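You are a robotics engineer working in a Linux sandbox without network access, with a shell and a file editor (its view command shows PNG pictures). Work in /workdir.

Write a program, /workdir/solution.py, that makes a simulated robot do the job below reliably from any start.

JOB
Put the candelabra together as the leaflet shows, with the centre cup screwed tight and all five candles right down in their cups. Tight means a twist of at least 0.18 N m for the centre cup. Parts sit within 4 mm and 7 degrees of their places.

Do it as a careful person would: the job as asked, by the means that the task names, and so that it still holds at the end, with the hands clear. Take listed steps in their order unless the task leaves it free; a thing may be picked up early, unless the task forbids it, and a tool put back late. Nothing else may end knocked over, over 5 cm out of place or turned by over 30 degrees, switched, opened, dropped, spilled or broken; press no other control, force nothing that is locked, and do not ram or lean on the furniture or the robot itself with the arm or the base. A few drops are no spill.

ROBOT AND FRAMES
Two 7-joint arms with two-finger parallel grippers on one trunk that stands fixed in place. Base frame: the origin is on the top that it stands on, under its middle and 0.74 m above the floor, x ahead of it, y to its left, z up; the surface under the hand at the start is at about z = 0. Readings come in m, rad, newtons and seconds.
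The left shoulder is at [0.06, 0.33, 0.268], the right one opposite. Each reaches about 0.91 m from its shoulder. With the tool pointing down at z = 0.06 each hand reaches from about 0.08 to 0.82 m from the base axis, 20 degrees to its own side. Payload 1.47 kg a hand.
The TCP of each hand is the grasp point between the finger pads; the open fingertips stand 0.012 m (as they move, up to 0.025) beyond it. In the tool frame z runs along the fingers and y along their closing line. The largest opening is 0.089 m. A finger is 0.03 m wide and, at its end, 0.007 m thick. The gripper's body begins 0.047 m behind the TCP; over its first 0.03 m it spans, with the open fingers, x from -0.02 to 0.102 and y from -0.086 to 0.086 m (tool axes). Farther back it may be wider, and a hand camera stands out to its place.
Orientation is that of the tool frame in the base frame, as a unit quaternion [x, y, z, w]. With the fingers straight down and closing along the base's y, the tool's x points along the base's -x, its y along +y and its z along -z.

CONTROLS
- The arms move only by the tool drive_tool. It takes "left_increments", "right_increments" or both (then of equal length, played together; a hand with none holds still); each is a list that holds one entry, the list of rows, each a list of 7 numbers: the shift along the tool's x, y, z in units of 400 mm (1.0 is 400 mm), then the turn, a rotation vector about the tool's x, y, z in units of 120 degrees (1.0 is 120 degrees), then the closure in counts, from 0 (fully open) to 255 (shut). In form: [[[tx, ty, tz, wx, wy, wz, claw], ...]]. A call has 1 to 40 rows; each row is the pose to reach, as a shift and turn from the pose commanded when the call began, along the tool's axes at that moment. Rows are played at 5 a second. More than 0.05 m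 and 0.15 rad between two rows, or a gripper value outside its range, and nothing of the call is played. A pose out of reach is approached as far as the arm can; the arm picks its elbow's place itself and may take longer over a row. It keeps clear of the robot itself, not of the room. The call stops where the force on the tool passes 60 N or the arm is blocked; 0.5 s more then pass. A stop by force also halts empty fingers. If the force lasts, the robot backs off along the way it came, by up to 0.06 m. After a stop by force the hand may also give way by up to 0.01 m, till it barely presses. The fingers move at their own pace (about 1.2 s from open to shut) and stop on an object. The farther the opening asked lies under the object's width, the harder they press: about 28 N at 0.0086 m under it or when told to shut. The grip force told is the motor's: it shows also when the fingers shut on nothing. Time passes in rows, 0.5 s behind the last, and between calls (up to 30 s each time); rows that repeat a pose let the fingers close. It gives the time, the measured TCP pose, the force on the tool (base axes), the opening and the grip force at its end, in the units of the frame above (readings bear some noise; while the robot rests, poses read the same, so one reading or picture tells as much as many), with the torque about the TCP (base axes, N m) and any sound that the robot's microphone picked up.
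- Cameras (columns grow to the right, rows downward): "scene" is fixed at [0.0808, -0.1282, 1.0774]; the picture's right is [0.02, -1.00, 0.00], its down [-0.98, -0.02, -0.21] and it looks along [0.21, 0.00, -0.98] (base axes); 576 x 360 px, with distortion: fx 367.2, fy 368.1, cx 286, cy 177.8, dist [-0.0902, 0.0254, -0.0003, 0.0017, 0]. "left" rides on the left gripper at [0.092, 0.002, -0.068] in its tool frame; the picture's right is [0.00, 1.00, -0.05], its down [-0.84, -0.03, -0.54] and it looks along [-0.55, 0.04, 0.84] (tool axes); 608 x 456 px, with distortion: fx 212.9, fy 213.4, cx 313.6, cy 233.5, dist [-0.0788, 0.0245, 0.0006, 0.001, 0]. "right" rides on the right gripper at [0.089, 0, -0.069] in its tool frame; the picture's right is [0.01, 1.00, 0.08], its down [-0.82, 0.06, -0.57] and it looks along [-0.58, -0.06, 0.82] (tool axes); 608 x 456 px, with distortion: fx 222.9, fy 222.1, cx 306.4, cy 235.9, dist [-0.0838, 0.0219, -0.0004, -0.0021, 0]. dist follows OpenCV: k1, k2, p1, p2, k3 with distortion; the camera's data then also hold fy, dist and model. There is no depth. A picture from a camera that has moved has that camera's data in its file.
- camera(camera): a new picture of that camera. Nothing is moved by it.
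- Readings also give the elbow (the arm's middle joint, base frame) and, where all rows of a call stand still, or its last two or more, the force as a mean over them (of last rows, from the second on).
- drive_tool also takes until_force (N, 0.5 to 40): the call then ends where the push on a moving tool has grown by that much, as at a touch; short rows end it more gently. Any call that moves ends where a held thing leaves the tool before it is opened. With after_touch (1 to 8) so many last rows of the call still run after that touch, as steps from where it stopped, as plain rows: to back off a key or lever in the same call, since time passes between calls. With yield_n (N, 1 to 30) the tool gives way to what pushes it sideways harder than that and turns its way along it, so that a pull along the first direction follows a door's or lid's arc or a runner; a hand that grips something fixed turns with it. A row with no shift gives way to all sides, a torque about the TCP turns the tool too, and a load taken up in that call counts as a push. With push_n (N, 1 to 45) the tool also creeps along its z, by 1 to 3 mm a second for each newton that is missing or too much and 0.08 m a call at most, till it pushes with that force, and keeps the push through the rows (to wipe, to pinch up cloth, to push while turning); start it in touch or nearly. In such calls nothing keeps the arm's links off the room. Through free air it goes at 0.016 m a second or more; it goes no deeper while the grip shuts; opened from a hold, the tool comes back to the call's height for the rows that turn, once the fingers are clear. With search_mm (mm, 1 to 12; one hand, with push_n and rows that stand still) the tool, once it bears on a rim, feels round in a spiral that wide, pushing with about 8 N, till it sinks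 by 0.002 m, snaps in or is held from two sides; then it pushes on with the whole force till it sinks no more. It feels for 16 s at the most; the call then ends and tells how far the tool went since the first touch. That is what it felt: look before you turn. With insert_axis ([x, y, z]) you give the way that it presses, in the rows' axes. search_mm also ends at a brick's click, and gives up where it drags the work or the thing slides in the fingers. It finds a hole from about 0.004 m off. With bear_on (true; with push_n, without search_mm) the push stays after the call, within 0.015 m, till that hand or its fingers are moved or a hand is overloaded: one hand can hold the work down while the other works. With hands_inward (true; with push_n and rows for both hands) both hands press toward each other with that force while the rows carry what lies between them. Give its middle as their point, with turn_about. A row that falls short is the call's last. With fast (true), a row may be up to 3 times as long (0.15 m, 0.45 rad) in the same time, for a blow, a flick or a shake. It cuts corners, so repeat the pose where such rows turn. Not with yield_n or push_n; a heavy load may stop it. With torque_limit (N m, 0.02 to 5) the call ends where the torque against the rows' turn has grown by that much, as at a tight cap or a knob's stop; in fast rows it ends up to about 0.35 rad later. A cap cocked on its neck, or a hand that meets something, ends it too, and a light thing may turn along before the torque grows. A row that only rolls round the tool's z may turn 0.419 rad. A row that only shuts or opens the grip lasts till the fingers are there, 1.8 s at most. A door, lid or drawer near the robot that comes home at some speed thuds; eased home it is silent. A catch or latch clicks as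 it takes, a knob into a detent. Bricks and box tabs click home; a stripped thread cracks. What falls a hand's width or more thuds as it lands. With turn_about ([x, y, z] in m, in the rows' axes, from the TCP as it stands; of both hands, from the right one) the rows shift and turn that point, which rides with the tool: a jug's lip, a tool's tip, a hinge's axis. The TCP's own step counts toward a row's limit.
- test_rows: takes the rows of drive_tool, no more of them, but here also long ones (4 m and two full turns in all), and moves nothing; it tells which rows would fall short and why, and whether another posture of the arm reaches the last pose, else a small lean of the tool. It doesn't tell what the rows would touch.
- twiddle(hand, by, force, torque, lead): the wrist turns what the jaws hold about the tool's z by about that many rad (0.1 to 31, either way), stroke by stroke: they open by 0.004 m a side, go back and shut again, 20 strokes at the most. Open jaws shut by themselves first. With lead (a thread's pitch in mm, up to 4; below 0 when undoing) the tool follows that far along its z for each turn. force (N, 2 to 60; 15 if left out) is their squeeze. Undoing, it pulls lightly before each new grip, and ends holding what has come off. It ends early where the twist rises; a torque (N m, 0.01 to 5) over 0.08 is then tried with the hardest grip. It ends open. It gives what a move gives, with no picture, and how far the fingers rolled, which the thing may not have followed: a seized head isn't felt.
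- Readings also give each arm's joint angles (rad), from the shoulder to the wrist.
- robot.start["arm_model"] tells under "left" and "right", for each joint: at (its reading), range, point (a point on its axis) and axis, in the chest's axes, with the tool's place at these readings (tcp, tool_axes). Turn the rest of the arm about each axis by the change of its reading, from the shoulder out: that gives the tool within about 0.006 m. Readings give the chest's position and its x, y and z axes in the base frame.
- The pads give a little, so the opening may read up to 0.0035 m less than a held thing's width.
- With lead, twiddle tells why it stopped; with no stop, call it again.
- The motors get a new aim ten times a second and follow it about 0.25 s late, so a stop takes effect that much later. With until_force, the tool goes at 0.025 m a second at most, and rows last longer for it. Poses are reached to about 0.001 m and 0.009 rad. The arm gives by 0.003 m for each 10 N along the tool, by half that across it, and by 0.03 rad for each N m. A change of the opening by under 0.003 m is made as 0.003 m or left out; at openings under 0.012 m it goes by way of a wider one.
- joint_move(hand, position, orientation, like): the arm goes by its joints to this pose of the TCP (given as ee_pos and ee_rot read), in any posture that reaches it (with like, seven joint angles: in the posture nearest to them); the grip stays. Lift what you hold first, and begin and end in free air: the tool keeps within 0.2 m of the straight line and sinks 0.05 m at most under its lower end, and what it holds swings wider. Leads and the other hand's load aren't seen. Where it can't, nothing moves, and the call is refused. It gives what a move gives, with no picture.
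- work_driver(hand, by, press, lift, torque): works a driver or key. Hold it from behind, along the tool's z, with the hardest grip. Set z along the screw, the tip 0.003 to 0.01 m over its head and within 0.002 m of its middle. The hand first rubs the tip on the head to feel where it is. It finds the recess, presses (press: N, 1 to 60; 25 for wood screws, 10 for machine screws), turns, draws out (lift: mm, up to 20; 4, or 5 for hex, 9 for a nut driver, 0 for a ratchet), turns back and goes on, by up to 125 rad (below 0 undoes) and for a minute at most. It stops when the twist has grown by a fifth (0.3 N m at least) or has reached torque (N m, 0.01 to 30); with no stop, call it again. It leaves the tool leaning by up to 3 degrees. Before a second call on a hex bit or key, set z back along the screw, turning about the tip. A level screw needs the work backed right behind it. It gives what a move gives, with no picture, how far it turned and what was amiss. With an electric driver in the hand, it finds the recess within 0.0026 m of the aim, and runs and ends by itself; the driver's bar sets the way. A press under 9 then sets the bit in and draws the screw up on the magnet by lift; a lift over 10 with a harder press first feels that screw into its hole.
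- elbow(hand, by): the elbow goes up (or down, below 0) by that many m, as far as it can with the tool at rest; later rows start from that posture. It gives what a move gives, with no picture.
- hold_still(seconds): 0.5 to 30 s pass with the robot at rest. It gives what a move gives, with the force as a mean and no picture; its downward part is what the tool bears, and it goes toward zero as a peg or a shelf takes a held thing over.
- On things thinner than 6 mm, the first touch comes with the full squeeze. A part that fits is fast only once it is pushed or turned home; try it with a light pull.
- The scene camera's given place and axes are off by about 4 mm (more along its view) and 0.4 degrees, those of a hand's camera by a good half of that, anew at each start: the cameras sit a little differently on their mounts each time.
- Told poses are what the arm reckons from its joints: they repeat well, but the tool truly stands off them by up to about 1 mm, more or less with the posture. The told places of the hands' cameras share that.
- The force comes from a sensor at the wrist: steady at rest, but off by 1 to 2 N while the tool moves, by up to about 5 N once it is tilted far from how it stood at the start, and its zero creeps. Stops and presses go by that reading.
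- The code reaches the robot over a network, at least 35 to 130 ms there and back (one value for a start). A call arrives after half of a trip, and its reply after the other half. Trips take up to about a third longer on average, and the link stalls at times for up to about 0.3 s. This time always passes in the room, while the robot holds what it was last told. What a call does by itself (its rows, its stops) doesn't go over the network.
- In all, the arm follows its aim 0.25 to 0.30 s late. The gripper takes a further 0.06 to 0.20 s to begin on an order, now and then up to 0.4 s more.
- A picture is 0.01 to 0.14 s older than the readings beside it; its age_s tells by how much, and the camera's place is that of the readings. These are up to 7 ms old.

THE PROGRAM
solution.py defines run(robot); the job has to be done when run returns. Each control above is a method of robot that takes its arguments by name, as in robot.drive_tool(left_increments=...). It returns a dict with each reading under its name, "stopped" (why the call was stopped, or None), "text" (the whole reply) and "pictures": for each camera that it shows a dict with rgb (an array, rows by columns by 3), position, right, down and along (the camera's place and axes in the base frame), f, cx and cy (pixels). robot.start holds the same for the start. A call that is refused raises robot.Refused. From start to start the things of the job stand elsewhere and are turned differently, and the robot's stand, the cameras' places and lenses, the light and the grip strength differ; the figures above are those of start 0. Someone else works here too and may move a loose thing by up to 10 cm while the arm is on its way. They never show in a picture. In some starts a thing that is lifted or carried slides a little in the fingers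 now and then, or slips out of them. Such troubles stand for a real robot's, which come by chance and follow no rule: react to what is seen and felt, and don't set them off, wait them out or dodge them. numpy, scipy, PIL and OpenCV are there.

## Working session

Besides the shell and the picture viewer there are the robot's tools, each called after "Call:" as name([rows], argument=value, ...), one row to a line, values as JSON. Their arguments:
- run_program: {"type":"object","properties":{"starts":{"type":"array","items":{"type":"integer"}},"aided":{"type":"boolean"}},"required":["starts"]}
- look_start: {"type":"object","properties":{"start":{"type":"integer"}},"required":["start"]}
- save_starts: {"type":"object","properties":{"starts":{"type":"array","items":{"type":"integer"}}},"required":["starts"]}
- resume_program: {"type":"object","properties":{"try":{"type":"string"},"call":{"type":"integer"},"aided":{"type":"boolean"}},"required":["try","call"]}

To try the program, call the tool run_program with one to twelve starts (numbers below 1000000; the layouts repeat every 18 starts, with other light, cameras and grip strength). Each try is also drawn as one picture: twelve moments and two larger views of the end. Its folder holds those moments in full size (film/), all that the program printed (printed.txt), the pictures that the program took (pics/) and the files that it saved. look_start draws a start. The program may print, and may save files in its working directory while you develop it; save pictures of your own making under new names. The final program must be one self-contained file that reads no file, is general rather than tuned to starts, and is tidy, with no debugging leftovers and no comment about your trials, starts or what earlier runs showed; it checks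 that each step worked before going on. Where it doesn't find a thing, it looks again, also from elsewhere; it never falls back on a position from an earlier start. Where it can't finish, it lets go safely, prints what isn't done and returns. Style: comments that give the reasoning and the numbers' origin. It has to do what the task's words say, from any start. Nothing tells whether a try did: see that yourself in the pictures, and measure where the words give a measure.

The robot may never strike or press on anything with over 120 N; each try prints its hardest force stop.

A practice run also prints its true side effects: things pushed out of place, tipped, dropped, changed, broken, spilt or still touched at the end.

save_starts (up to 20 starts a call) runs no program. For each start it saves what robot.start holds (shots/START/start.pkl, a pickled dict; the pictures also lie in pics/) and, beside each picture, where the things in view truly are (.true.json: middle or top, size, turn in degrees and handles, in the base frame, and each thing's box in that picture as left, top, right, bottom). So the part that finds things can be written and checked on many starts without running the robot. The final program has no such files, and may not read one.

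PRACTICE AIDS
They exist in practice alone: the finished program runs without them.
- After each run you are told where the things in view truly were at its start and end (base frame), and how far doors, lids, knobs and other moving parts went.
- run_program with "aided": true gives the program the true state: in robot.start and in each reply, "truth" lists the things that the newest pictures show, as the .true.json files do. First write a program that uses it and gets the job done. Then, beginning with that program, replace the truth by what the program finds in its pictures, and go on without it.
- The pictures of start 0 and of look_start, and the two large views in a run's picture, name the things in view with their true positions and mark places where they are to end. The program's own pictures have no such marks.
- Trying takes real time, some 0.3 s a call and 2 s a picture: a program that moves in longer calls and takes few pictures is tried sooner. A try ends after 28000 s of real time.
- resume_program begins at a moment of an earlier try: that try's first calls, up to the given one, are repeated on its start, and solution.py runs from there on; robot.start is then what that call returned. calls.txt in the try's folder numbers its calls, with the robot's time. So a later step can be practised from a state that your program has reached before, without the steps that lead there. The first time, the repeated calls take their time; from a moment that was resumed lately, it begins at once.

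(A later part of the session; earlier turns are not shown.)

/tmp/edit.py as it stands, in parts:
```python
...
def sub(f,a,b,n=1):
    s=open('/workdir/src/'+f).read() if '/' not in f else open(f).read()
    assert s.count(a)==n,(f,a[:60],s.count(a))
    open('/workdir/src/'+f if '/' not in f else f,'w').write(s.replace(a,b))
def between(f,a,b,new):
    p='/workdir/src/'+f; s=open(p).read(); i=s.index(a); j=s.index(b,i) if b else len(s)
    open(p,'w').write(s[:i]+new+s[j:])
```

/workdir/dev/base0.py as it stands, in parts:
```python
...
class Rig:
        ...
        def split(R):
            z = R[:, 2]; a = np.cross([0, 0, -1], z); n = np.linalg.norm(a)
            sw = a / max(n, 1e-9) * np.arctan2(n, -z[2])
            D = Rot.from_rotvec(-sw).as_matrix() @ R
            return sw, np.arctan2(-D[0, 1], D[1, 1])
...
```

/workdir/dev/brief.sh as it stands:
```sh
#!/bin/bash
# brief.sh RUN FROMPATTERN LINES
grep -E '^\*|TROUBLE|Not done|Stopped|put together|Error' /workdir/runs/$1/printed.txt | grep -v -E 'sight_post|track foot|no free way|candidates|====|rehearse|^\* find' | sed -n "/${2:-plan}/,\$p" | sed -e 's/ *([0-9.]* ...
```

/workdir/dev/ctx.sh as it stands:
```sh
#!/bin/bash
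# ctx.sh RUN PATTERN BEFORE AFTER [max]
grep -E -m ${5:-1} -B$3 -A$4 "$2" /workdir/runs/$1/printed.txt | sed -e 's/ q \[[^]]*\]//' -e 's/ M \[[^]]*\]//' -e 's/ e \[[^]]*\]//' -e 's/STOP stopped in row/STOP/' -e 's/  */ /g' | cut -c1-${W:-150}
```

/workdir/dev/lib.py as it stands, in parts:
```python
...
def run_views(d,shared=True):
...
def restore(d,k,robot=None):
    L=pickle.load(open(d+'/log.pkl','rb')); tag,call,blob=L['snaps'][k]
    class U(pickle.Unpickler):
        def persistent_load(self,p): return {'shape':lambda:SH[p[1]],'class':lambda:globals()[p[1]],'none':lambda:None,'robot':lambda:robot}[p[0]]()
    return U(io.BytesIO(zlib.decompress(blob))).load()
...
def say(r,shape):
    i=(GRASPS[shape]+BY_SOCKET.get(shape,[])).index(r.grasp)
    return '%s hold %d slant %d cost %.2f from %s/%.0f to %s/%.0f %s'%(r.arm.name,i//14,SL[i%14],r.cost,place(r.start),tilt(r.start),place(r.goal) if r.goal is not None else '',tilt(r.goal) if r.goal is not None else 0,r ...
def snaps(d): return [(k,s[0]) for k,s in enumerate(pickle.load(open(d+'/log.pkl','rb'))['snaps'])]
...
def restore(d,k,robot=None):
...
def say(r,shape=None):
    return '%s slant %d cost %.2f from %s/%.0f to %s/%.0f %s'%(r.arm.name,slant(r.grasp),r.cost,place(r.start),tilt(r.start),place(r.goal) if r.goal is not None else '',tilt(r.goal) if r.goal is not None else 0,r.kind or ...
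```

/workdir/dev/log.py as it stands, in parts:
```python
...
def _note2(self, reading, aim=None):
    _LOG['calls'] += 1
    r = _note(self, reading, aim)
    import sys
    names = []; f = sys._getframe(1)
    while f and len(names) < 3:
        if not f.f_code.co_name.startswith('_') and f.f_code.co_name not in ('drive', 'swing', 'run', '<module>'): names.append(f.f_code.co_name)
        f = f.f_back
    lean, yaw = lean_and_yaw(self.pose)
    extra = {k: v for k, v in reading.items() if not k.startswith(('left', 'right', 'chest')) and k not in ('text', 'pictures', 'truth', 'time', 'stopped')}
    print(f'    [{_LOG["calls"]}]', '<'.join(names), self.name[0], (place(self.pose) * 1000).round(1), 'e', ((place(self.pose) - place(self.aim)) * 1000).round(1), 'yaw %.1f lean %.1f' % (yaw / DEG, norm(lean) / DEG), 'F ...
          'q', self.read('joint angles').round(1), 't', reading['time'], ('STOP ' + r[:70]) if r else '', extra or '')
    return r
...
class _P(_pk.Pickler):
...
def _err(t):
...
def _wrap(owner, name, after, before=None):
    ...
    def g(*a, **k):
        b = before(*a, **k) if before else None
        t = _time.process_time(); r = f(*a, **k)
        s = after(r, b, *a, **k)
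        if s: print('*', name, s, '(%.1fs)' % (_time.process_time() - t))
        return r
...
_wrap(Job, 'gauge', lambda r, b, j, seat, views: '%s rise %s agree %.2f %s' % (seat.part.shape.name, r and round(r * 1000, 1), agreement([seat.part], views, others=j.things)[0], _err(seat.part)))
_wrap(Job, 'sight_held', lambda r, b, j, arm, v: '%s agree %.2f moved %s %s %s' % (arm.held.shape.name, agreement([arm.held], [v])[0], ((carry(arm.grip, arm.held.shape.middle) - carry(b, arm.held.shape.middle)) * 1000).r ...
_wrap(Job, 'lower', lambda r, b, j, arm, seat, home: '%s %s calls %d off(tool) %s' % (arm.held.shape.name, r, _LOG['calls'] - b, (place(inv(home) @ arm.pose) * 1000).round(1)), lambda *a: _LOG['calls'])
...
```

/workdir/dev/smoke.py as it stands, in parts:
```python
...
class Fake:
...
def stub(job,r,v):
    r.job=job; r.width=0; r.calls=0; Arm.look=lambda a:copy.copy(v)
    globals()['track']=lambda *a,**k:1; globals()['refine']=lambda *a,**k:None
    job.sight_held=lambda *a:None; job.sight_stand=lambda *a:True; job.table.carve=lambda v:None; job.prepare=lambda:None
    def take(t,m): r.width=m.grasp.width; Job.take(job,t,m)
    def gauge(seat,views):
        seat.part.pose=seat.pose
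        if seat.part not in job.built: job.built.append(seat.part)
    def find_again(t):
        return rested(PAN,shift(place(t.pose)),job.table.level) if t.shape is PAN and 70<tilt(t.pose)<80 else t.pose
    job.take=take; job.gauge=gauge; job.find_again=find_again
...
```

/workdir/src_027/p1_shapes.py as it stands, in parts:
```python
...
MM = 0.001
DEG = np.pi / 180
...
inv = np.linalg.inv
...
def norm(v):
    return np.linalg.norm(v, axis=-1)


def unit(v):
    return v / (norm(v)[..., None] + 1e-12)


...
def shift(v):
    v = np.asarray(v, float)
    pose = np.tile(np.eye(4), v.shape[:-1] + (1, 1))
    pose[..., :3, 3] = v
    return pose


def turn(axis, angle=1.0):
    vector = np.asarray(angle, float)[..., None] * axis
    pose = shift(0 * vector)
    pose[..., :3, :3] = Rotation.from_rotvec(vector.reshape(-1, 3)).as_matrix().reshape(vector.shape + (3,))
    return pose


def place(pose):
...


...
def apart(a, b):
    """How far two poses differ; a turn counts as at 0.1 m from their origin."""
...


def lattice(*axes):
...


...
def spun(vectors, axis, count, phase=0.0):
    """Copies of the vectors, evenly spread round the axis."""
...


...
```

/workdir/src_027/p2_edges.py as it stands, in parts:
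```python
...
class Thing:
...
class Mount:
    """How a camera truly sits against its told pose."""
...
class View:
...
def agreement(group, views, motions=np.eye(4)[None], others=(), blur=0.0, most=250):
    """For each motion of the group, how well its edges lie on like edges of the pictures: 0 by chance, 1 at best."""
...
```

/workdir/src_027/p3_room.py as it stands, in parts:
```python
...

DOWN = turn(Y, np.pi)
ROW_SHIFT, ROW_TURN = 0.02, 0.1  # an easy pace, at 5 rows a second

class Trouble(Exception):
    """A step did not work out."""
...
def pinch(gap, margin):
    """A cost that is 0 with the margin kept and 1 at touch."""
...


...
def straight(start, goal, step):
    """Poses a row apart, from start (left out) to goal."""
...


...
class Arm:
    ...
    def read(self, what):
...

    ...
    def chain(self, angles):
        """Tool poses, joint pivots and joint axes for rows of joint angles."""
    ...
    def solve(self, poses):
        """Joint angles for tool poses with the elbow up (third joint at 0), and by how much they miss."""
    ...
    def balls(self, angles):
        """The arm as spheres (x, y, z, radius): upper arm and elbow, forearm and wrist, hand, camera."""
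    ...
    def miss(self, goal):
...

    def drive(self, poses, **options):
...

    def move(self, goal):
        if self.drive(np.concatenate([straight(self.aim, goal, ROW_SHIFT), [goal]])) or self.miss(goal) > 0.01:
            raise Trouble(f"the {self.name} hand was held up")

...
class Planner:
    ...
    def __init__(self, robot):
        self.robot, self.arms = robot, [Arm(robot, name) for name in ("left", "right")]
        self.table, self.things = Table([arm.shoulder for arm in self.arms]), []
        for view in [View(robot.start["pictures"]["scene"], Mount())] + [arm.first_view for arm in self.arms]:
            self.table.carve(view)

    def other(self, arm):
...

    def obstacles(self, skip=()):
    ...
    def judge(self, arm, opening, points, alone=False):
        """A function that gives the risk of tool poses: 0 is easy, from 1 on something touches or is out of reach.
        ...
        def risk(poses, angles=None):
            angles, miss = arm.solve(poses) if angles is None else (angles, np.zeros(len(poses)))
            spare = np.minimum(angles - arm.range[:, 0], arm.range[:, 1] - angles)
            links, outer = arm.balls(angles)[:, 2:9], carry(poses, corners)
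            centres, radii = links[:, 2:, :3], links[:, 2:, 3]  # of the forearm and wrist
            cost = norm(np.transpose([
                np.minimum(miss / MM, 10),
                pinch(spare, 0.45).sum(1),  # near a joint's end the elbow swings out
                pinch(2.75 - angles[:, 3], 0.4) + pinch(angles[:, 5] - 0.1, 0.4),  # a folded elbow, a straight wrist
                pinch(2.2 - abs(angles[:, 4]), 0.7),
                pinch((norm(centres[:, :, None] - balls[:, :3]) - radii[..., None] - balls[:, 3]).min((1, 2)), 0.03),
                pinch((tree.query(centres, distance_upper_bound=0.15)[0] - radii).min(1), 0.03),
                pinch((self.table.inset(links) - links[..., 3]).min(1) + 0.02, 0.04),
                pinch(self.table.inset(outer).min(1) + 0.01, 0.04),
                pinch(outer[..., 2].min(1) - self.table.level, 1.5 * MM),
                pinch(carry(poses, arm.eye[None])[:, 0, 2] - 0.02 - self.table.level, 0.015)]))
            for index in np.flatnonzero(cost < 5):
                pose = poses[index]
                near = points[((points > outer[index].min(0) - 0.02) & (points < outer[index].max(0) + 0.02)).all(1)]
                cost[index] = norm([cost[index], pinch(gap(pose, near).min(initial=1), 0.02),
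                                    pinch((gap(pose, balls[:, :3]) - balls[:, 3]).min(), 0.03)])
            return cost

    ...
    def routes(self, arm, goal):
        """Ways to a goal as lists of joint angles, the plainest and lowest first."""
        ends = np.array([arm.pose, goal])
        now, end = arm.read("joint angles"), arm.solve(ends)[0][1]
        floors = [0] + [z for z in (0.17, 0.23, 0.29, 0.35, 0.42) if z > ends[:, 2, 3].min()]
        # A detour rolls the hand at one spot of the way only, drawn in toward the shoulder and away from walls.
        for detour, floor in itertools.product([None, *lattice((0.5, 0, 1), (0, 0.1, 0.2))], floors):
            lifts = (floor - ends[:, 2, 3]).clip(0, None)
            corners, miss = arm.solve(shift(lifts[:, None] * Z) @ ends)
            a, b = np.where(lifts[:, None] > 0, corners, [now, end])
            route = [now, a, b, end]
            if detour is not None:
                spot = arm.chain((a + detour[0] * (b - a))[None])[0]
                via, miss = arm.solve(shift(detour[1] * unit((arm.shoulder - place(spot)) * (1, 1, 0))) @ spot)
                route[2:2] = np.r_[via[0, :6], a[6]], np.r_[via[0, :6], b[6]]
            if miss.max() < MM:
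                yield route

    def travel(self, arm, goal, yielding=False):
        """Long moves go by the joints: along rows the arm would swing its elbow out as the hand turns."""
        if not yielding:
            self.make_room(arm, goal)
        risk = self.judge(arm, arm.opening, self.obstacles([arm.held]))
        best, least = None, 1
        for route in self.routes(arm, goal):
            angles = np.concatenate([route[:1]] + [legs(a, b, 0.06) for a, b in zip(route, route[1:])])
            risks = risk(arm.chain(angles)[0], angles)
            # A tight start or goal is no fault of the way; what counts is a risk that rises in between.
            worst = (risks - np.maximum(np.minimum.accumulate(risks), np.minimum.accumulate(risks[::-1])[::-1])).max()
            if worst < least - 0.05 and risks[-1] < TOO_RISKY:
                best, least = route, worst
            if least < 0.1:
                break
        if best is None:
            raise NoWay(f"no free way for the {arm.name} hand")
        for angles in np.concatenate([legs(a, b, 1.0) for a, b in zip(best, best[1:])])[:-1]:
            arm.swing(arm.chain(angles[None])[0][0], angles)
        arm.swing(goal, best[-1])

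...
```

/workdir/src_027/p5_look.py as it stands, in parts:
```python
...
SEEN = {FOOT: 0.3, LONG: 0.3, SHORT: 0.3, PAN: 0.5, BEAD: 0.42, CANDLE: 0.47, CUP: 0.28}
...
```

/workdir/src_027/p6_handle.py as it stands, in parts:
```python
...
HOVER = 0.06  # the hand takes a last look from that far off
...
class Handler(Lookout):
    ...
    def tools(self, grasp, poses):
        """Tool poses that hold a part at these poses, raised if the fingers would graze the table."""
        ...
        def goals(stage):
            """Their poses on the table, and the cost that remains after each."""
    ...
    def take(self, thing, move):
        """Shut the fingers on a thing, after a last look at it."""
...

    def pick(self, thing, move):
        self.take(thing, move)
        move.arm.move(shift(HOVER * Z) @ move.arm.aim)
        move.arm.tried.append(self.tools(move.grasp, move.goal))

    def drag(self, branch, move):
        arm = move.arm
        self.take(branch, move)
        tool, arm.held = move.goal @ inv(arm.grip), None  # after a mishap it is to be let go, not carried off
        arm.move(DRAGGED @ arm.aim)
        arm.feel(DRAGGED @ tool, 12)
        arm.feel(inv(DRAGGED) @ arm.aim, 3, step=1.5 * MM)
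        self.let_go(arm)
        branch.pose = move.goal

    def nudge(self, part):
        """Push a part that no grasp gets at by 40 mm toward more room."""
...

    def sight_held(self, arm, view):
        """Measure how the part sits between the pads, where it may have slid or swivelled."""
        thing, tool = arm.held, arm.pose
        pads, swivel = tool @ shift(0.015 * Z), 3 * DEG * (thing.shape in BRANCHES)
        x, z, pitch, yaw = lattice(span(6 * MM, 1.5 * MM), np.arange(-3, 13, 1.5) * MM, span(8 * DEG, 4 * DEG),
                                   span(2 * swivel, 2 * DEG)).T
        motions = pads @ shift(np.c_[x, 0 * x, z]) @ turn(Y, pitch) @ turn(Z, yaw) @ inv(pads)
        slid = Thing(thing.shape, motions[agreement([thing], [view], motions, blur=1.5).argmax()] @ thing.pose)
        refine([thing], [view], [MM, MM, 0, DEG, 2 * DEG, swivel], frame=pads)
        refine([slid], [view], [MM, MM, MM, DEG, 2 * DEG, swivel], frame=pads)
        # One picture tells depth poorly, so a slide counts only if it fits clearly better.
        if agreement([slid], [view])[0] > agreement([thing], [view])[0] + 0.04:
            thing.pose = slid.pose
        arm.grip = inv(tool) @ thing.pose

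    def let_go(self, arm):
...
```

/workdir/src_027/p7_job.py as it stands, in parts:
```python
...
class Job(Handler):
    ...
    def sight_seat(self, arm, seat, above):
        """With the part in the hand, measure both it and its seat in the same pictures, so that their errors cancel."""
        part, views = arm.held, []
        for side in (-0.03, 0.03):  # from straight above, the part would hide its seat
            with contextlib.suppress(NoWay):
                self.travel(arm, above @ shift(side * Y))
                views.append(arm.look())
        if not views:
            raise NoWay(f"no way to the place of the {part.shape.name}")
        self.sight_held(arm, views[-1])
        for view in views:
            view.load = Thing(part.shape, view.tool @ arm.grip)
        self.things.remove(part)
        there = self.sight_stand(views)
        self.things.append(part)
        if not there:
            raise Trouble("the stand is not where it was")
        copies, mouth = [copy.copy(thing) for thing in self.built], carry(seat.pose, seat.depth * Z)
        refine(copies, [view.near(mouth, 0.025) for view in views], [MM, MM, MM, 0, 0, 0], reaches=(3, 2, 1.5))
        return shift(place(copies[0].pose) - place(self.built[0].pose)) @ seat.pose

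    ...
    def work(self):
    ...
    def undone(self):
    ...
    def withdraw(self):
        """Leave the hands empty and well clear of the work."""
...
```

```bash
cd /workdir && grep -h "sight_held" runs/02[47]_start*/printed.txt | sed 's/centre //; s/drip //; s/ branch//' | awk '{a[$3]=a[$3]" "$5} END{for(k in a) print k, a[k]}' | python3 -c "
import sys,numpy as np
for l in sys.stdin:
    n,*v=l.split(); v=np.sort(np.array(v,float)); print(n,len(v),v[:6],np.median(v))"; dev/brief.sh 027_start7 "plan #4" 60 | grep -v -E 'track|sight_held|gauge|lower' | sed 's/: it found no way there; nothing moved//'; cat > /tmp/t.py <<'EOF'
exec(open('dev/lib.py').read())
for d in sorted(glob.glob('runs/027_start*')):
    seen=[]
    for k,t in snaps(d):
        if 'refused' in t:
            job,loc=restore(d,k); arm=loc['self']; g=loc['goal']
            if any(apart(g,s)<0.02 for s in seen): continue
            seen.append(g); o=job.other(arm); A=arm.balls(loc['angles'][None])[0]; B=o.balls(o.read('joint angles')[None])[0]
            G=norm(A[:,None,:3]-B[:,:3])-A[:,None,3]-B[:,3]; S=norm(A[7:,None,:3]-A[:3,:3])-A[7:,None,3]-A[:3,3]
            print(d[9:],k,arm.name,place(g),'dist %.2f'%arm.miss(g),loc['angles'].round(1),'rival %.3f'%G.min(),np.unravel_index(G.argmin(),G.shape)[0],np.unravel_index(G.argmin(),G.shape)[1],'self %.3f'%S.min())
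EOF
python3 /tmp/t.py
```

```text
pan 137 [-0.05 -0.02  0.    0.1   0.41  0.51] 0.74
long 31 [0.41 0.48 0.5  0.5  0.52 0.53] 0.6
short 34 [0.06 0.1  0.37 0.44 0.45 0.45] 0.55
candle 173 [0.04 0.6  0.61 0.63 0.65 0.65] 0.81
bead 35 [0.67 0.67 0.68 0.71 0.72 0.72] 0.77
cup 50 [0.28 0.34 0.49 0.5  0.5  0.5 ] 0.6
plan #4 pan right slant 12 cost 1.06 from [0.37 0.28 -0.]/0 to [0.26 0.29 0.11]/0 fit
plan #5 pan left slant -12 cost 0.63 from [0.45 0.34 -0.]/0 to [0.34 0.08 0.11]/0 fit
plan #6 pan right slant -0 cost 0.25 from [0.45 0.03 -0.]/0 to [0.38 0.21 0.15]/0 fit
plan #7 pan left slant -32 cost 1.46 from [0.26 0.5 -0.]/0 to [0.46 0.08 -0.]/0 carry
 ! pan is not between the fingers as it should be [snap 14]
identify pan 0.91 err [-0. -0. 0.6] tilt 0.0/0
plan #7 pan right slant 22 cost 1.53 from [0.25 0.44 -0.]/0 to [0.46 0. -0.]/0 carry
 ! right arm refused a move [snap 17]
 ! right arm refused a move [snap 19]
 ! right arm refused a move [snap 20]
 ! right arm refused a move [snap 21]
 ! right arm refused a move [snap 22]
identify pan 0.92 err [0.3 0.4 0.6] tilt 0.0/0
plan #7 pan right slant 22 cost 1.79 from [0.25 0.44 -0.]/0 to [0.46 0.04 -0.]/0 carry
 ! right arm refused a move [snap 24]
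 ! right arm refused a move [snap 26]
 ! right arm refused a move [snap 27]
 ! right arm refused a move [snap 28]
 ! right arm refused a move [snap 29]
identify pan 0.92 err [0.6 0.1 0.6] tilt 0.0/0
plan #7 pan right slant -22 cost 2.07 from [0.25 0.44 -0.]/0 to [0.46 0. -0.]/0 carry
 ! right arm refused a move [snap 31]
 ! right arm refused a move [snap 33]
 ! right arm refused a move [snap 34]
 ! right arm refused a move [snap 35]
 ! right arm refused a move [snap 36]
identify pan 0.92 err [-0.2 0.3 0.6] tilt 0.0/0
plan #7 pan right slant 22 cost 2.17 from [0.25 0.44 -0.]/0 to [0.46 0. -0.]/0 carry
 ! right arm refused a move [snap 38]
 ! right arm refused a move [snap 40]
 ! right arm refused a move [snap 41]
 ! right arm refused a move [snap 42]
 ! right arm refused a move [snap 43]
identify pan 0.91 err [-0.2 -0.3 0.6] tilt 0.0/0
plan #7 pan left slant -32 cost 2.18 from [0.25 0.44 -0.]/0 to [0.46 0.08 -0.]/0 carry
plan #7 pan right slant -0 cost 0.23 from [0.46 0.08 -0.]/0 to [0.22 0.15 0.15]/0 fit
plan #8 candle right slant -0 cost 0.14 from [0.42 -0.08 -0.]/0 to [0.26 0.29 0.11]/0 fit
start14 23 left [ 0.32 -0.34  0.24] dist 0.03 [1.1 1.  0.  0.5 0.2 1.6 1.8] rival 0.078 10 0 self 0.280
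start18 14 left [ 0.26 -0.21  0.21] dist 0.08 [ 1.2  0.4  0.   1.6 -0.   1.1 -1.9] rival 0.019 12 0 self 0.231
start18 20 right [ 0.11 -0.62  0.53] dist 0.27 [-1.4 -0.4  0.   1.5  0.   2.  -0. ] rival 0.030 0 12 self 0.189
start18 21 right [ 0.11 -0.62  0.53] dist 0.27 [-1.4 -0.4  0.   1.5  0.   2.  -0.8] rival 0.030 0 12 self 0.189
start18 22 right [ 0.11 -0.62  0.53] dist 0.27 [-1.4 -0.4  0.   1.5  0.   2.   0.8] rival 0.030 0 12 self 0.189
start21 1 left [ 0.2  -0.26  0.17] dist 0.29 [1.2 0.4 0.  1.8 0.7 0.8 1.5] rival 0.008 10 0 self 0.215
start21 3 left [ 0.2  -0.27  0.32] dist 0.03 [ 1.2  0.5  0.   1.2  0.3  1.4 -1.4] rival 0.009 12 1 self 0.257
start21 19 left [ 0.23 -0.34  0.21] dist 0.03 [1.2 1.  0.  0.5 0.2 1.6 1.3] rival -0.002 10 0 self 0.280
start21 25 left [ 0.25 -0.33  0.27] dist 0.02 [1.2 1.  0.  0.5 0.2 1.7 1.7] rival 0.021 10 0 self 0.280
start3 21 left [ 0.23 -0.34  0.21] dist 0.03 [1.2 1.  0.  0.5 0.2 1.6 1.3] rival -0.003 10 0 self 0.280
start3 26 left [ 0.21 -0.29  0.21] dist 0.29 [1.3 0.5 0.  1.4 0.2 1.1 1.9] rival -0.016 10 0 self 0.246
start32 15 left [ 0.38 -0.29  0.22] dist 0.09 [ 1.1  1.   0.   0.5 -0.   1.6 -1.7] rival 0.098 12 0 self 0.280
start36 11 left [ 0.25 -0.21  0.21] dist 0.08 [ 1.2  0.4  0.   1.6  0.   1.1 -1.9] rival 0.008 12 0 self 0.231
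start7 17 right [0.24 0.42 0.23] dist 0.14 [ 1.3  1.1  0.   0.5  0.3  1.3 -0.7] rival 0.017 10 0 self 0.280
start7 31 right [0.24 0.42 0.23] dist 0.14 [1.3 1.1 0.  0.5 0.2 1.3 2.4] rival 0.017 10 0 self 0.280
start7 33 right [0.24 0.41 0.28] dist 0.14 [1.3 1.1 0.  0.2 0.2 1.5 2.4] rival 0.022 10 0 self 0.280
start7 34 right [0.24 0.39 0.33] dist 0.19 [1.3 0.8 0.  0.7 0.2 1.3 2.4] rival 0.036 10 0 self 0.277
```

```bash
cd /workdir && dev/brief.sh 027_start32 "plan #1 bead" 14;  W=160 dev/ctx.sh 027_start32 "met something" 4 0 1; W=160 dev/ctx.sh 027_start32 "does not sit" 18 22 1 | grep -v -E "look [0-9]|travel<look"; grep -E "sight_held.*agree (-|0\.[0-3])" runs/02[47]_start*/printed.txt | cut -c6-150
```

```text
plan #1 bead left slant -12 cost 0.70 from [0.21 -0.27 -0.01]/0 to [0.37 -0.26 0.1]/0 fit
track bead 0.90 err [-1.7 -0.5 0.3] tilt 0.0/0
 ! bead slipped out of the left hand [snap 7]
identify bead 0.93 err [-15.9 -78.5 0.3] tilt 0.0/0
plan #1 bead left slant 41 cost 3.53 from [0.2 -0.35 -0.01]/0 to [0.46 0.04 -0.01]/0 carry
track bead 0.91 err [-16. -78.2 0.3] tilt 0.0/0
 ! left hand met something on its way to the bead [snap 10]
identify bead 0.40 at [285.3 -390.6 8.3] tilt 90.0 yaw -3.9
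identify bead 0.93 at [199.4 -347.8 1.3] tilt 0.0 yaw 156.8
plan #1 bead left slant 41 cost 3.87 from [0.2 -0.35 -0.01]/0 to [0.46 0.04 -0.01]/0 carry
track bead 0.92 at [199.1 -347.4 1.3] tilt 0.0 yaw 66.8
sight_held bead agree 0.85 moved [-0.7 0.6 -0.3] [-0.5 -1.4 -0.] err [-0.3 -0.7 -0.4] tilt 1.5/180
plan #1 bead left slant -0 cost 0.15 from [0.46 0.04 -0.01]/0 to [0.37 -0.26 0.1]/0 fit
track bead 0.89 err [-0.6 -0.1 0.3] tilt 0.0/180
 [228] travel<take<pick l [ 216.5 -306. 66.5] yaw 67.6 lean 41.0 F [ 0. 0.2 -0.6] op 56.8 t 534.6 {'head pan, tilt': [-0.367, 1.031]}
 [229] look 55 left
* track bead 0.91 err [-16. -78.2 0.3] tilt 0.0/0 (0.0s)
 [230] feel<take<pick l [ 202.8 -342.3 23.9] yaw 67.7 lean 41.4 F [0.6 2.2 3.5] op 57.1 t 538.2 {'head pan, tilt': [-0.367, 1.031]}
 TROUBLE the left hand met something on its way to the bead [snap 10]
 [636] move<pick<advance r [379.9 -37.3 133.4] yaw -67.4 lean 0.2 F [ 0.6 0. -0.7] op 20.8 t 1422.2 {'head pan, tilt': [-0.367, 1.031]}
 [637] travel<sight_seat<insert r [ 415.8 -230.6 293.4] yaw -91.0 lean 0.1 F [ 0.7 0.6 -0.3] op 20.8 t 1423.5 {'head pan, tilt': [-0.367, 1.031]}
 [639] travel<sight_seat<insert r [ 476. -231.5 292.7] yaw -91.0 lean 0.3 F [ 0.6 -0.2 -0.5] op 20.8 t 1425.4 {'head pan, tilt': [-0.367, 1.031]}
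* sight_held candle agree 0.89 moved [ 0.4 -0. -0. ] [-0.1 -0.9 0. ] err [-0.2 0.7 1.8] tilt 1.2/0 (0.1s)
* track foot 0.67 err [-1.1 -0.5 -0.2] yaw 0.6 tilt 0.0/0 (0.4s)
 [641] travel<insert<advance r [ 446.6 -231.6 267.9] yaw -90.9 lean 1.2 F [ 0.6 0.3 -0.9] op 20.8 t 1428.2 {'head pan, tilt': [-0.367, 1.031]}
 [642] feel<lower<insert r [ 446.9 -231.8 246. ] yaw -91.0 lean 1.2 F [ 0.4 0. -0.2] op 20.8 t 1432.3 STOP 18 (right hand): the force on the tool changed by as 
 [643] press<lower<insert r [ 447.3 -231.2 229.6] yaw -90.6 lean 0.9 F [-2.4 -0.8 7.6] op 20.8 t 1437.7 {'head pan, tilt': [-0.367, 1.031]}
 [644] press<lower<insert r [ 447.3 -231.1 229.5] yaw -91.0 lean 0.9 F [-1.9 -0.5 7.6] op 20.8 t 1443.0 {'head pan, tilt': [-0.367, 1.031]}
 [645] press<lower<insert r [ 446.9 -231.5 229.5] yaw -91.2 lean 1.0 F [ 0.2 -0.4 1.9] op 20.8 t 1445.2 {'head pan, tilt': [-0.367, 1.031]}
* lower candle True calls 4 off(tool) [-0. 0.4 -0.8] (0.0s)
 [646] open_to<let_go<advance r [ 447. -231.4 228.6] yaw -91.2 lean 1.0 F [ 0.8 0.1 -0.5] op 41.6 t 1446.5 {'head pan, tilt': [-0.367, 1.031]}
 [647] move<let_go<advance r [ 446.5 -232.8 298.4] yaw -91.2 lean 1.0 F [ 0.7 0.1 -0.1] op 41.6 t 1448.1 {'head pan, tilt': [-0.367, 1.031]}
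* track foot 0.63 err [-0.8 -0.2 -0.2] yaw 1.6 tilt 0.0/0 (0.2s)
* gauge candle rise 2.9 agree 0.74 err [-0.2 0.9 3.3] tilt 0.5/0 (0.5s)
 TROUBLE the candle does not sit in its place [snap 33]
* ==== recover candle after call 648 [snap 34]
 [650] open_to<look_at<<genexpr> r [ 432.7 -261.3 324.5] yaw 180.0 lean 0.2 F [ 0.7 0. -0.5] op 88.4 t 1453.0 {'head pan, tilt': [-0.367, 1.031]}
 [652] travel<park<make_room r [ 394.5 -547. 451.7] yaw 109.6 lean 0.3 F [ 0.6 0.3 -0.5] op 88.4 t 1455.0 {'head pan, tilt': [-0.367, 1.031]}
 [653] travel<park<make_room r [ 147.2 -696.3 554.6] yaw 39.0 lean 0.2 F [ 0.7 -0.1 -0.4] op 88.4 t 1456.7 {'head pan, tilt': [-0.367, 1.031]}
 [654] travel<park<make_room r [-100.5 -606.3 620.2] yaw -32.2 lean 0.2 F [ 0.7 0.4 -0.2] op 88.4 t 1458.2 {'head pan, tilt': [-0.367, 1.031]}
 [657] open_to<look_at<<genexpr> l [ 303.4 -258.1 321.2] yaw 0.2 lean 0.3 F [-0.2 -0.3 -0.8] op 88.4 t 1462.9 {'head pan, tilt': [-0.367, 1.031]}
* track foot 0.63 err [-1. -0.2 -0.2] yaw 1.6 tilt 0.0/0 (0.3s)
 [659] travel<park<make_room l [ 292.3 -230.6 399.2] yaw 0.2 lean 0.8 F [-0.3 -0.1 -1. ] op 88.4 t 1466.0 {'head pan, tilt': [-0.367, 1.031]}
 [660] travel<park<make_room l [418. 92.2 484.8] yaw 34.2 lean 0.8 F [-0.2 0. -0.4] op 88.4 t 1467.6 {'head pan, tilt': [-0.367, 1.031]}
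 [661] travel<park<make_room l [417.1 91.1 485.5] yaw 54.8 lean 0.5 F [-0.3 0.1 -1.1] op 88.8 t 1468.7 {'head pan, tilt': [-0.367, 1.031]}
 [662] travel<park<make_room l [290.3 329.3 420.6] yaw 88.2 lean 0.2 F [ 0. -0.1 -0.9] op 88.8 t 1471.1 {'head pan, tilt': [-0.367, 1.031]}
 [663] travel<park<make_room l [290.4 330.5 339.9] yaw 88.4 lean 0.0 F [-0.3 -0.2 -0.8] op 88.4 t 1472.2 {'head pan, tilt': [-0.367, 1.031]}
024_start17/printed.txt:* sight_held centre cup agree 0.28 moved [-0.8 -0.3  0.3] [-0.4  1.5  0. ] err [ 1.3  0.4 -0.3] tilt 91.6/91 (0.1s)
024_start32/printed.txt:* sight_held short branch agree 0.10 moved [ 7.7 -0.3 12.1] [-1.7 -8.3  6.2] err [ 23.6 -34.1  -6.9] yaw -6.2 tilt 8.4/0 
027_start14/printed.txt:* sight_held short branch agree 0.06 moved [-5.2 -0.2 -0.3] [-1.3 -8.2  6.2] err [-0.5  1.7  3.9] yaw -6.4 tilt 8.6/24 (0
027_start14/printed.txt:* sight_held drip pan agree -0.05 moved [ 3.2  0.2 11.9] [ 0.6  1.5 -0. ] err [ 20.6 -27.8 -10.2] tilt 1.7/0 (0.1s)
027_start21/printed.txt:* sight_held drip pan agree -0.02 moved [-0.2  1.4  0. ] [ 0.2 -1.4  0. ] err [  4.  -35.4   2.1] tilt 1.4/0 (0.1s)
027_start21/printed.txt:* sight_held candle agree 0.04 moved [ 0.  -0.3 -0. ] [ 0.   0.3 -0. ] err [ 15.3 -35.7   5.6] tilt 0.4/0 (0.1s)
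027_start3/printed.txt:* sight_held short branch agree 0.37 moved [-0.3  0.8 -0. ] [-1.2 -0.6 -0.1] err [0.5 0.8 0.4] yaw 0.9 tilt 1.6/0 (0.2s)
027_start3/printed.txt:* sight_held drip pan agree 0.00 moved [-5.4  0.3 -1.5] [-0.1  8.8 -0. ] err [ -2.9 -34.7   5.6] tilt 9.1/0 (0.1s)
027_start3/printed.txt:* sight_held drip pan agree 0.10 moved [-4.6 -0.1 -2. ] [-0.2  9.8 -0. ] err [ -4.5 -37.5   7.5] tilt 18.4/7 (0.1s)
027_start39/printed.txt:* sight_held centre cup agree 0.34 moved [ 1.9 -0.   1.1] [ 0.5 -7.8 -0. ] err [-1.2 -1.7  0.5] tilt 97.7/90 (0.1s)
```

```bash
cd /workdir && python3 - <<'EOF'
exec(open('dev/edit.py').read())
f='p3_room.py'
sub(f,'''    def move(self, goal):
        if self.drive(np.concatenate([straight(self.aim, goal, ROW_SHIFT), [goal]])) or self.miss(goal) > 0.01:
''','''    def move(self, *goals):
        rows = [[*straight(start, goal, ROW_SHIFT), goal] for start, goal in zip((self.aim, *goals), goals)]
        if self.drive(np.concatenate(rows)) or self.miss(goals[-1]) > 0.01:
''')
sub(f,'''                pinch(2.75 - angles[:, 3], 0.4) + pinch(angles[:, 5] - 0.1, 0.4),  # a folded elbow, a straight wrist
''','''                pinch(2.75 - angles[:, 3], 0.4) + pinch(angles[:, 3] - 0.5, 0.4),  # the elbow folded up, or straight
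                pinch(angles[:, 5] - 0.1, 0.4),  # a straight wrist is singular
''')
between(f,'''        now, end = arm.read("joint angles"), arm.solve(ends)[0][1]''','    def travel(','''        now, ((_, end), (_, short)) = arm.read("joint angles"), arm.solve(ends)
        floors = [0] + [z for z in (0.17, 0.23, 0.29, 0.35, 0.42) if z > ends[:, 2, 3].min()]
        # A detour rolls the hand at one spot of the way only, drawn in toward the shoulder and away from walls.
        for detour, floor in itertools.product([None, *lattice((0.5, 0, 1), (0, 0.1, 0.2))], floors):
            lifts = (floor - ends[:, 2, 3]).clip(0, None)
            corners, miss = arm.solve(shift(lifts[:, None] * Z) @ ends)
            a, b = np.where(lifts[:, None] > 0, corners, [now, end])
            route, misses = [now, a, b, end], [short, *miss[lifts > 0]]
            if detour is not None:
                spot = arm.chain((a + detour[0] * (b - a))[None])[0]
                via, miss = arm.solve(shift(detour[1] * unit((arm.shoulder - place(spot)) * (1, 1, 0))) @ spot)
                route[2:2] = np.r_[via[0, :6], a[6]], np.r_[via[0, :6], b[6]]
                misses.append(miss[0])
            if max(misses) < MM:
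                yield route

''')
sub(f,'''        for view in [View(robot.start["pictures"]["scene"], Mount())] + [arm.first_view for arm in self.arms]:
''','''        fixed = [View(picture, Mount()) for name, picture in robot.start["pictures"].items() if name not in HANDS]
        for view in fixed + [arm.first_view for arm in self.arms]:
''')
sub(f,'''for name in ("left", "right")]''','''for name in HANDS]''')
sub(f,'''DOWN = turn(Y, np.pi)
''','''HANDS = ("left", "right")
DOWN = turn(Y, np.pi)
''')
f='p6_handle.py'
between(f,"    def pick(self","    def drag(self",'''    def pick(self, thing, move):
        """Take a thing and lift it. If a branch of the stand overhangs it, draw it out from under that."""
        arm = move.arm
        self.take(thing, move)
        risk, low = self.judge(arm, arm.opening, self.obstacles([thing])), shift(0.035 * Z) @ arm.aim

        def cost(step):
            way = np.r_[np.linspace(0, step, 4), np.linspace(step, step + 0.1 * Z, 6)]
            return risk(shift(way) @ low).max() + 6 * norm(step)

        step = min(np.vstack([0 * X, *spun([0.04 * X, 0.08 * X], Z, 12)]), key=cost)
        corners = [low, shift(step) @ low] if step.any() else []
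        arm.move(*corners, shift(step + HOVER * Z) @ arm.aim)
        arm.tried.append(self.tools(move.grasp, move.goal))

''')
between(f,"    def sight_held(self","        pads, swivel",'''    def sight_held(self, arm, view):
        """Measure how the part sits between the pads, where it may have slid or swivelled. Tells whether it is seen."""
        tool, thing = view.tool, Thing(arm.held.shape, view.tool @ arm.grip)
''')
sub(f,'''            thing.pose = slid.pose
        arm.grip = inv(tool) @ thing.pose
''','''            thing = slid
        if agreement([thing], [view])[0] < SEEN[thing.shape] / 2:
            return False
        arm.grip = inv(tool) @ thing.pose
        return True
''')
f='p7_job.py'
sub(f,'''        self.sight_held(arm, views[-1])
''','''        if not self.sight_held(arm, views[-1]):
            raise Trouble(f"the {part.shape.name} hangs askew in the {arm.name} hand")
''')
sub('/workdir/dev/log.py',"_wrap(Job, 'sight_held', lambda r, b, j, arm, v: '%s agree %.2f moved %s %s %s' % (arm.held.shape.name, agreement([arm.held], [v])[0],","_wrap(Job, 'sight_held', lambda r, b, j, arm, v: '%s agree %.2f moved %s %s %s' % (arm.held.shape.name, agreement([Thing(arm.held.shape, v.tool @ arm.grip)], [v])[0],")
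sub('/workdir/dev/log.py',"/ DEG).round(1), _err(arm.held))","/ DEG).round(1), _err(Thing(arm.held.shape, v.tool @ arm.grip)))")
sub('/workdir/dev/log.py',"('left', 'right', 'chest'))","('left', 'right', 'chest', 'head', 'stopped in'))")
EOF
dev/build.sh; sed -n 60,236p src/p2_edges.py
```

```text
class View:
    def __init__(self, picture, mount, tool=None, opening=WIDEST):
        self.rgb = np.ascontiguousarray(picture["rgb"], np.uint8)
        self.mount, self.tool, self.opening = mount, tool, opening
        self.told = shift(picture["position"])
        axes = np.transpose([picture["right"], picture["down"], picture["along"]])
        self.told[:3, :3] = Rotation.from_matrix(axes).as_matrix()
        self.focal = np.array([picture["f"], picture.get("fy", picture["f"])])
        self.centre = np.array([picture["cx"], picture["cy"]])
        self.dist = np.array(picture.get("dist", np.zeros(5)), float)
        self.size = np.array(self.rgb.shape[1::-1])
        self.focus, self.scope = np.zeros(3), np.inf
        self.load = None  # the thing that the hand held when it took the picture

    def near(self, point, reach):
        """The same picture, in which only the edges near a point count."""
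        view = copy.copy(self)
        view.focus, view.scope = point, reach
        return view

    @property
    def pose(self):
        return self.told @ self.mount.error

    @property
    def eye(self):
        return place(self.pose)

    def project(self, points):
        return self.pixels(carry(inv(self.pose), points))

    def pixels(self, local):
        x, y = np.moveaxis(local[..., :2] / local[..., 2:].clip(1e-3, None), -1, 0)
        k1, k2, p1, p2, k3 = self.dist
        # Beyond the picture's corner the lens formula would fold back.
        rr = np.minimum(x * x + y * y, 1.5 * ((self.centre / self.focal) ** 2).sum())
        bulge = 1 + rr * (k1 + rr * (k2 + rr * k3)) + 2 * (p1 * y + p2 * x).clip(-0.1, 0.1)
        return np.stack([x * bulge + p2 * rr, y * bulge + p1 * rr], -1) * self.focal + self.centre

    def slopes(self, points):
        """Pixels that each point moves for a metre along x, y and z."""
        return (self.project(points[:, None] + 1e-5 * np.eye(3)) - self.project(points)[:, None]) / 1e-5

    def frames(self, pixels, margin=4):
        return ((pixels > margin) & (pixels < self.size - 1 - margin)).all(-1)

    def shows(self, points):
        """Which points are in a hand's picture and not behind its fingers."""
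        boxes, back = hand_boxes(self.opening)[:7, :, None], inv(self.tool)
        enter, leave = cross_box(carry(back, points), carry(back, self.eye), boxes[:, 0] - MM, boxes[:, 1] + MM)
        return self.frames(self.project(points)) & (enter >= leave).all(0)

    def outline(self, group, others=()):
        """Points and tangents of those edges of a group of things that this camera can see."""
        found = []
        for thing in group:
            shape = thing.shape
            sight = unit(carry(inv(thing.pose), self.eye) - shape.points)[:, None]
            facing = (shape.normals * sight).sum(-1)
            # Silver shows a line, too, where what it mirrors changes from the cloth to the room.
            rising = (2 * facing[..., None] * shape.normals - sight) @ thing.pose[2, :3] > -0.15
            tone = (facing > 0) * (1 + rising * (shape.colour == "silver"))
            shown = (tone[:, 0] != tone[:, 1]) | (shape.crease & (tone[:, 0] > 0))
            # Sight lines start a cell off the surface, else the part would hide its own edges.
            proud = shape.points[shown] + 1.2 * MM * unit(shape.normals[shown].sum(1))
            found.append((carry(thing.pose, shape.points[shown]), shape.tangents[shown] @ thing.pose[:3, :3].T,
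                          carry(thing.pose, proud)))
        points, tangents, proud = map(np.concatenate, zip(*found))
        seen = self.shows(points) & (norm(points - self.focus) < self.scope)
        for thing in {*group, *others, self.load} - {None}:
            back = inv(thing.pose)
            seen[seen] = ~thing.shape.blocks(carry(back, proud[seen]), carry(back, self.eye))
        return points[seen], tangents[seen]

    def across(self, points, tangents):
        """Unit normals of edges in the picture."""
        return unit((self.slopes(points) * tangents[..., None]).sum(1))[:, ::-1] * (1, -1)

    @cached_property
    def grain(self):
        """Per pixel the doubled angle of the edge there as a vector: of length 1 on a clear edge, 0 on cloth."""
        image = cv2.GaussianBlur(np.log(self.rgb.astype(np.float32) + 25), (0, 0), 0.7)
        gx, gy = (cv2.Sobel(image, -1, *order, scale=1 / 8) for order in ((1, 0), (0, 1)))
        power = (gx * gx + gy * gy).sum(2)
        noise = 8 * np.median(power) + 2e-4
        return np.dstack([(gx * gx - gy * gy).sum(2), 2 * (gx * gy).sum(2)]) / (power + noise)[..., None]

    @cached_property
    def tints(self):
        """Per pixel the logs of red over green, of green over blue, and of green."""
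        red, green, blue = np.moveaxis(np.log(cv2.GaussianBlur(self.rgb.astype(np.float32), (0, 0), 1.2) + 4), 2, 0)
        return np.dstack([red - green, green - blue, green])

    @cached_property
    def cloth(self):
        """Where the picture shows bare cloth: wide, smooth, and green against the rest of this picture."""
        redness, yellowness, brightness = np.moveaxis(self.tints, 2, 0)
        smooth = norm(cv2.GaussianBlur(self.grain, (0, 0), 1)) < 0.3
        greenest = np.percentile(redness[smooth], 10)
        sure = smooth & (redness < greenest + 0.05)
        # Sheen greys the cloth, hence the loose bound; a greenish wall is brighter or yellower.
        like = (smooth & (redness < greenest / 2 + 0.1) & (brightness < np.median(brightness[sure]) + 0.6)
                & (yellowness < np.median(yellowness[sure]) + 0.2))
        patches = ndimage.label(ndimage.binary_opening(like, np.ones((3, 3))))[0]
        return (np.bincount(patches.ravel())[patches] > like.size / 100) & (patches > 0)

    def find_edges(self, pixels, normals, reach):
        """The likeliest edge within reach pixels along each normal, and its weight."""
        steps = span(reach + 1.5, 0.5)
        along = normals[:, None, ::-1] * (1, -1)
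        image = cv2.GaussianBlur(self.rgb.astype(np.float32), (0, 0), 0.6)
        line = sum(sample(image, pixels[:, None] + steps[:, None] * normals[:, None] + side * along) for side in (-1, 0, 1)) / 3
        rise = norm(line[:, 2:] - line[:, :-2])
        before, here, after = rise[:, :-2], rise[:, 1:-1], rise[:, 2:]
        offsets = steps[2:-2] + 0.25 * (before - after) / np.minimum(before - 2 * here + after, -1e-6)
        contrast = here / (norm(line[:, 2:-2]) + 40)
        strength = (here >= before) * (here >= after) * contrast ** 2 / (contrast ** 2 + 0.05 ** 2)
        best = np.arange(len(pixels)), (strength * contrast ** 0.3 * np.exp(-(offsets / reach) ** 2)).argmax(1)
        return pixels + offsets[best].clip(-reach - 1, reach + 1)[:, None] * normals, strength[best]


def agreement(group, views, motions=np.eye(4)[None], others=(), blur=0.0, most=250):
    """For each motion of the group, how well its edges lie on like edges of the pictures: 0 by chance, 1 at best."""
    total, count = np.zeros(len(motions)), np.zeros(len(motions))
    for view in views:
        points, tangents = view.outline(group, others)
        stride = len(points) // most + 1
        points, tangents = points[::stride], tangents[::stride]
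        if len(points) < 10:
            continue
        moved = carry(motions, points)
        pixels = view.project(moved)
        tx, ty = np.moveaxis(unit(view.project(carry(motions, points + 1e-4 * tangents)) - pixels), -1, 0)
        grain = sample(cv2.GaussianBlur(view.grain, (0, 0), blur) if blur else view.grain, pixels)
        total += (grain[..., 0] * (ty * ty - tx * tx) - grain[..., 1] * 2 * tx * ty).sum(1)
        count += len(points)
    return total / np.maximum(count, 30)


def refine(group, views, slack, others=(), frame=None, mount=None, reaches=(4, 2.5, 1.5, 1.5)):
    """Move a group rigidly onto the pictures' edges by robust least squares.

    slack is how far it may be off: three shifts and three turns in the given frame (by default upright,
    at its middle). With a mount, that camera's error is solved for as well.
    """
    frame = shift(group[0].middle) if frame is None else frame
    slack = np.r_[slack, np.array([3 * MM] * 3 + [0.3 * DEG] * 3) * bool(mount)] + 1e-9
    moved = np.zeros(12)
    for reach in reaches:
        rows, gaps, weights = [], [], []
        for view in views:
            points, tangents = view.outline(group, others)
            if len(points) == 0:
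                continue
            pixels, normals = view.project(points), view.across(points, tangents)
            edges, weight = view.find_edges(pixels, normals, reach)
            pull = (view.slopes(points) * normals[:, None]).sum(-1)
            twists = [np.hstack([pull @ f[:3, :3], np.cross(points - place(f), pull) @ f[:3, :3]]) for f in (frame, view.pose)]
            rows.append(np.hstack([twists[0], -twists[1] * (view.mount is mount)]) * slack)
            gaps.append(((edges - pixels) * normals).sum(1))
            weights.append(weight)
        if not rows:
            return
        rows, gaps, weights = map(np.concatenate, (rows, gaps, weights))
        step = np.zeros(12)
        for scale in (0.8, 0.5, 0.35, 0.35):
            weighted = rows.T * weights / (1 + ((gaps - rows @ step) / (scale * reach)) ** 2)
            step = np.linalg.solve(weighted @ rows + np.eye(12), weighted @ gaps - moved)
        moved += step
        step = step * slack
        motion = frame @ shift(step[:3]) @ turn(step[3:6]) @ inv(frame)
        frame = shift(carry(motion, place(frame)) - place(frame)) @ frame
        for thing in group:
            thing.pose = motion @ thing.pose
        if mount:
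            mount.error = mount.error @ shift(step[6:9]) @ turn(step[9:])
```

```bash
cd /workdir && cat > /tmp/t.py <<'EOF'
__name__='x'
exec(open('dev/smoke.py').read())
d=sys.argv[1]; V,M,L=run_views(d,False); r=Fake(); job,seat=restore(d,int(sys.argv[2]),r); stub(job,r,V[0])
Trouble.__init__=lambda s,*a:print('TROUBLE',*a)
_m=Arm.move
def move(a,*g):
    if len(g)>1: print('   SIDESTEP',place(g[1])-place(g[0]))
    _m(a,*g)
Arm.move=move
job.sight_held=lambda *a:True
_p=job.plan
def plan(seat,aside):
    m=_p(seat,aside); print(seat.part.shape.name,say(m) if m.arm else None); return m
job.plan=plan
job.work(); job.withdraw(); print(job.undone(),r.calls)
EOF
sed -i 's/job.sight_held=lambda \*a:None/job.sight_held=lambda *a:True/' dev/smoke.py; cp /tmp/t.py dev/smoke2.py
(python3 dev/smoke2.py runs/027_start14 8 > /tmp/a.txt 2>&1 & python3 dev/smoke2.py runs/027_start7 16 > /tmp/b.txt 2>&1; wait); cut -c1-120 /tmp/a.txt /tmp/b.txt
```

```text
short branch right slant -12 cost 0.77 from [ 0.48 -0.35 -0.01]/0 to [ 0.37 -0.26  0.12]/0 fit
   SIDESTEP [0.07 0.04 0.  ]
centre cup right slant 0 cost 0.57 from [ 0.34  0.   -0.01]/0 to [ 0.37 -0.26  0.14]/0 fit
drip pan right slant -12 cost 1.07 from [ 0.5  -0.25 -0.01]/0 to [ 0.41 -0.37  0.1 ]/0 fit
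drip pan left slant 0 cost 0.19 from [ 0.4  -0.06 -0.01]/0 to [ 0.33 -0.15  0.1 ]/0 fit
drip pan right slant 0 cost 0.28 from [ 0.23  0.03 -0.01]/0 to [ 0.45 -0.23  0.14]/0 fit
drip pan left slant -12 cost 0.69 from [ 0.38  0.14 -0.01]/0 to [ 0.29 -0.29  0.14]/0 fit
candle right slant -41 cost 1.55 from [ 0.27 -0.43 -0.01]/0 to [ 0.38 -0.04 -0.01]/0 carry
candle right slant 0 cost 0.21 from [ 0.38 -0.04 -0.01]/0 to [ 0.41 -0.37  0.11]/0 fit
candle left slant 22 cost 1.88 from [ 0.22 -0.4  -0.01]/0 to [ 0.34  0.   -0.01]/0 carry
   SIDESTEP [0.02 0.03 0.  ]
candle left slant 0 cost 0.08 from [ 0.34  0.   -0.01]/0 to [ 0.33 -0.15  0.11]/0 fit
candle right slant -41 cost 2.32 from [ 0.21 -0.46 -0.01]/0 to [ 0.38 -0.04 -0.01]/0 carry
candle right slant 0 cost 0.04 from [ 0.38 -0.04 -0.01]/0 to [ 0.45 -0.23  0.15]/0 fit
candle right slant -41 cost 1.77 from [ 0.27 -0.49 -0.01]/0 to [ 0.3   0.   -0.01]/0 carry
candle left slant 12 cost 0.64 from [ 0.3   0.   -0.01]/0 to [ 0.29 -0.29  0.15]/0 fit
candle right slant -62 cost 1.41 from [ 0.21 -0.52 -0.01]/0 to [ 0.38 -0.04 -0.01]/0 carry
candle right slant 0 cost 0.19 from [ 0.38 -0.04 -0.01]/0 to [ 0.37 -0.26  0.17]/0 fit
[] 274
drip pan left slant -32 cost 2.19 from [ 0.25  0.44 -0.  ]/0 to [ 0.46  0.08 -0.  ]/0 carry
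drip pan right slant 0 cost 0.25 from [ 0.46  0.08 -0.  ]/0 to [0.22 0.15 0.15]/0 fit
candle right slant 12 cost 0.59 from [ 0.42 -0.08 -0.  ]/0 to [0.26 0.29 0.11]/0 fit
candle left slant 0 cost 0.18 from [ 0.34 -0.04 -0.  ]/0 to [0.34 0.08 0.11]/0 fit
candle right slant 12 cost 1.20 from [ 0.1  0.1 -0. ]/0 to [0.38 0.22 0.15]/0 fit
candle right slant 32 cost 1.41 from [ 0.07  0.15 -0.  ]/0 to [ 0.38  0.   -0.  ]/0 carry
candle right slant 0 cost 0.09 from [ 0.38  0.   -0.  ]/0 to [0.22 0.15 0.15]/0 fit
candle right slant 32 cost 1.96 from [ 0.03  0.1  -0.  ]/0 to [ 0.38  0.   -0.  ]/0 carry
candle right slant 0 cost 0.11 from [ 0.38  0.   -0.  ]/0 to [0.3  0.18 0.17]/0 fit
[] 174
```

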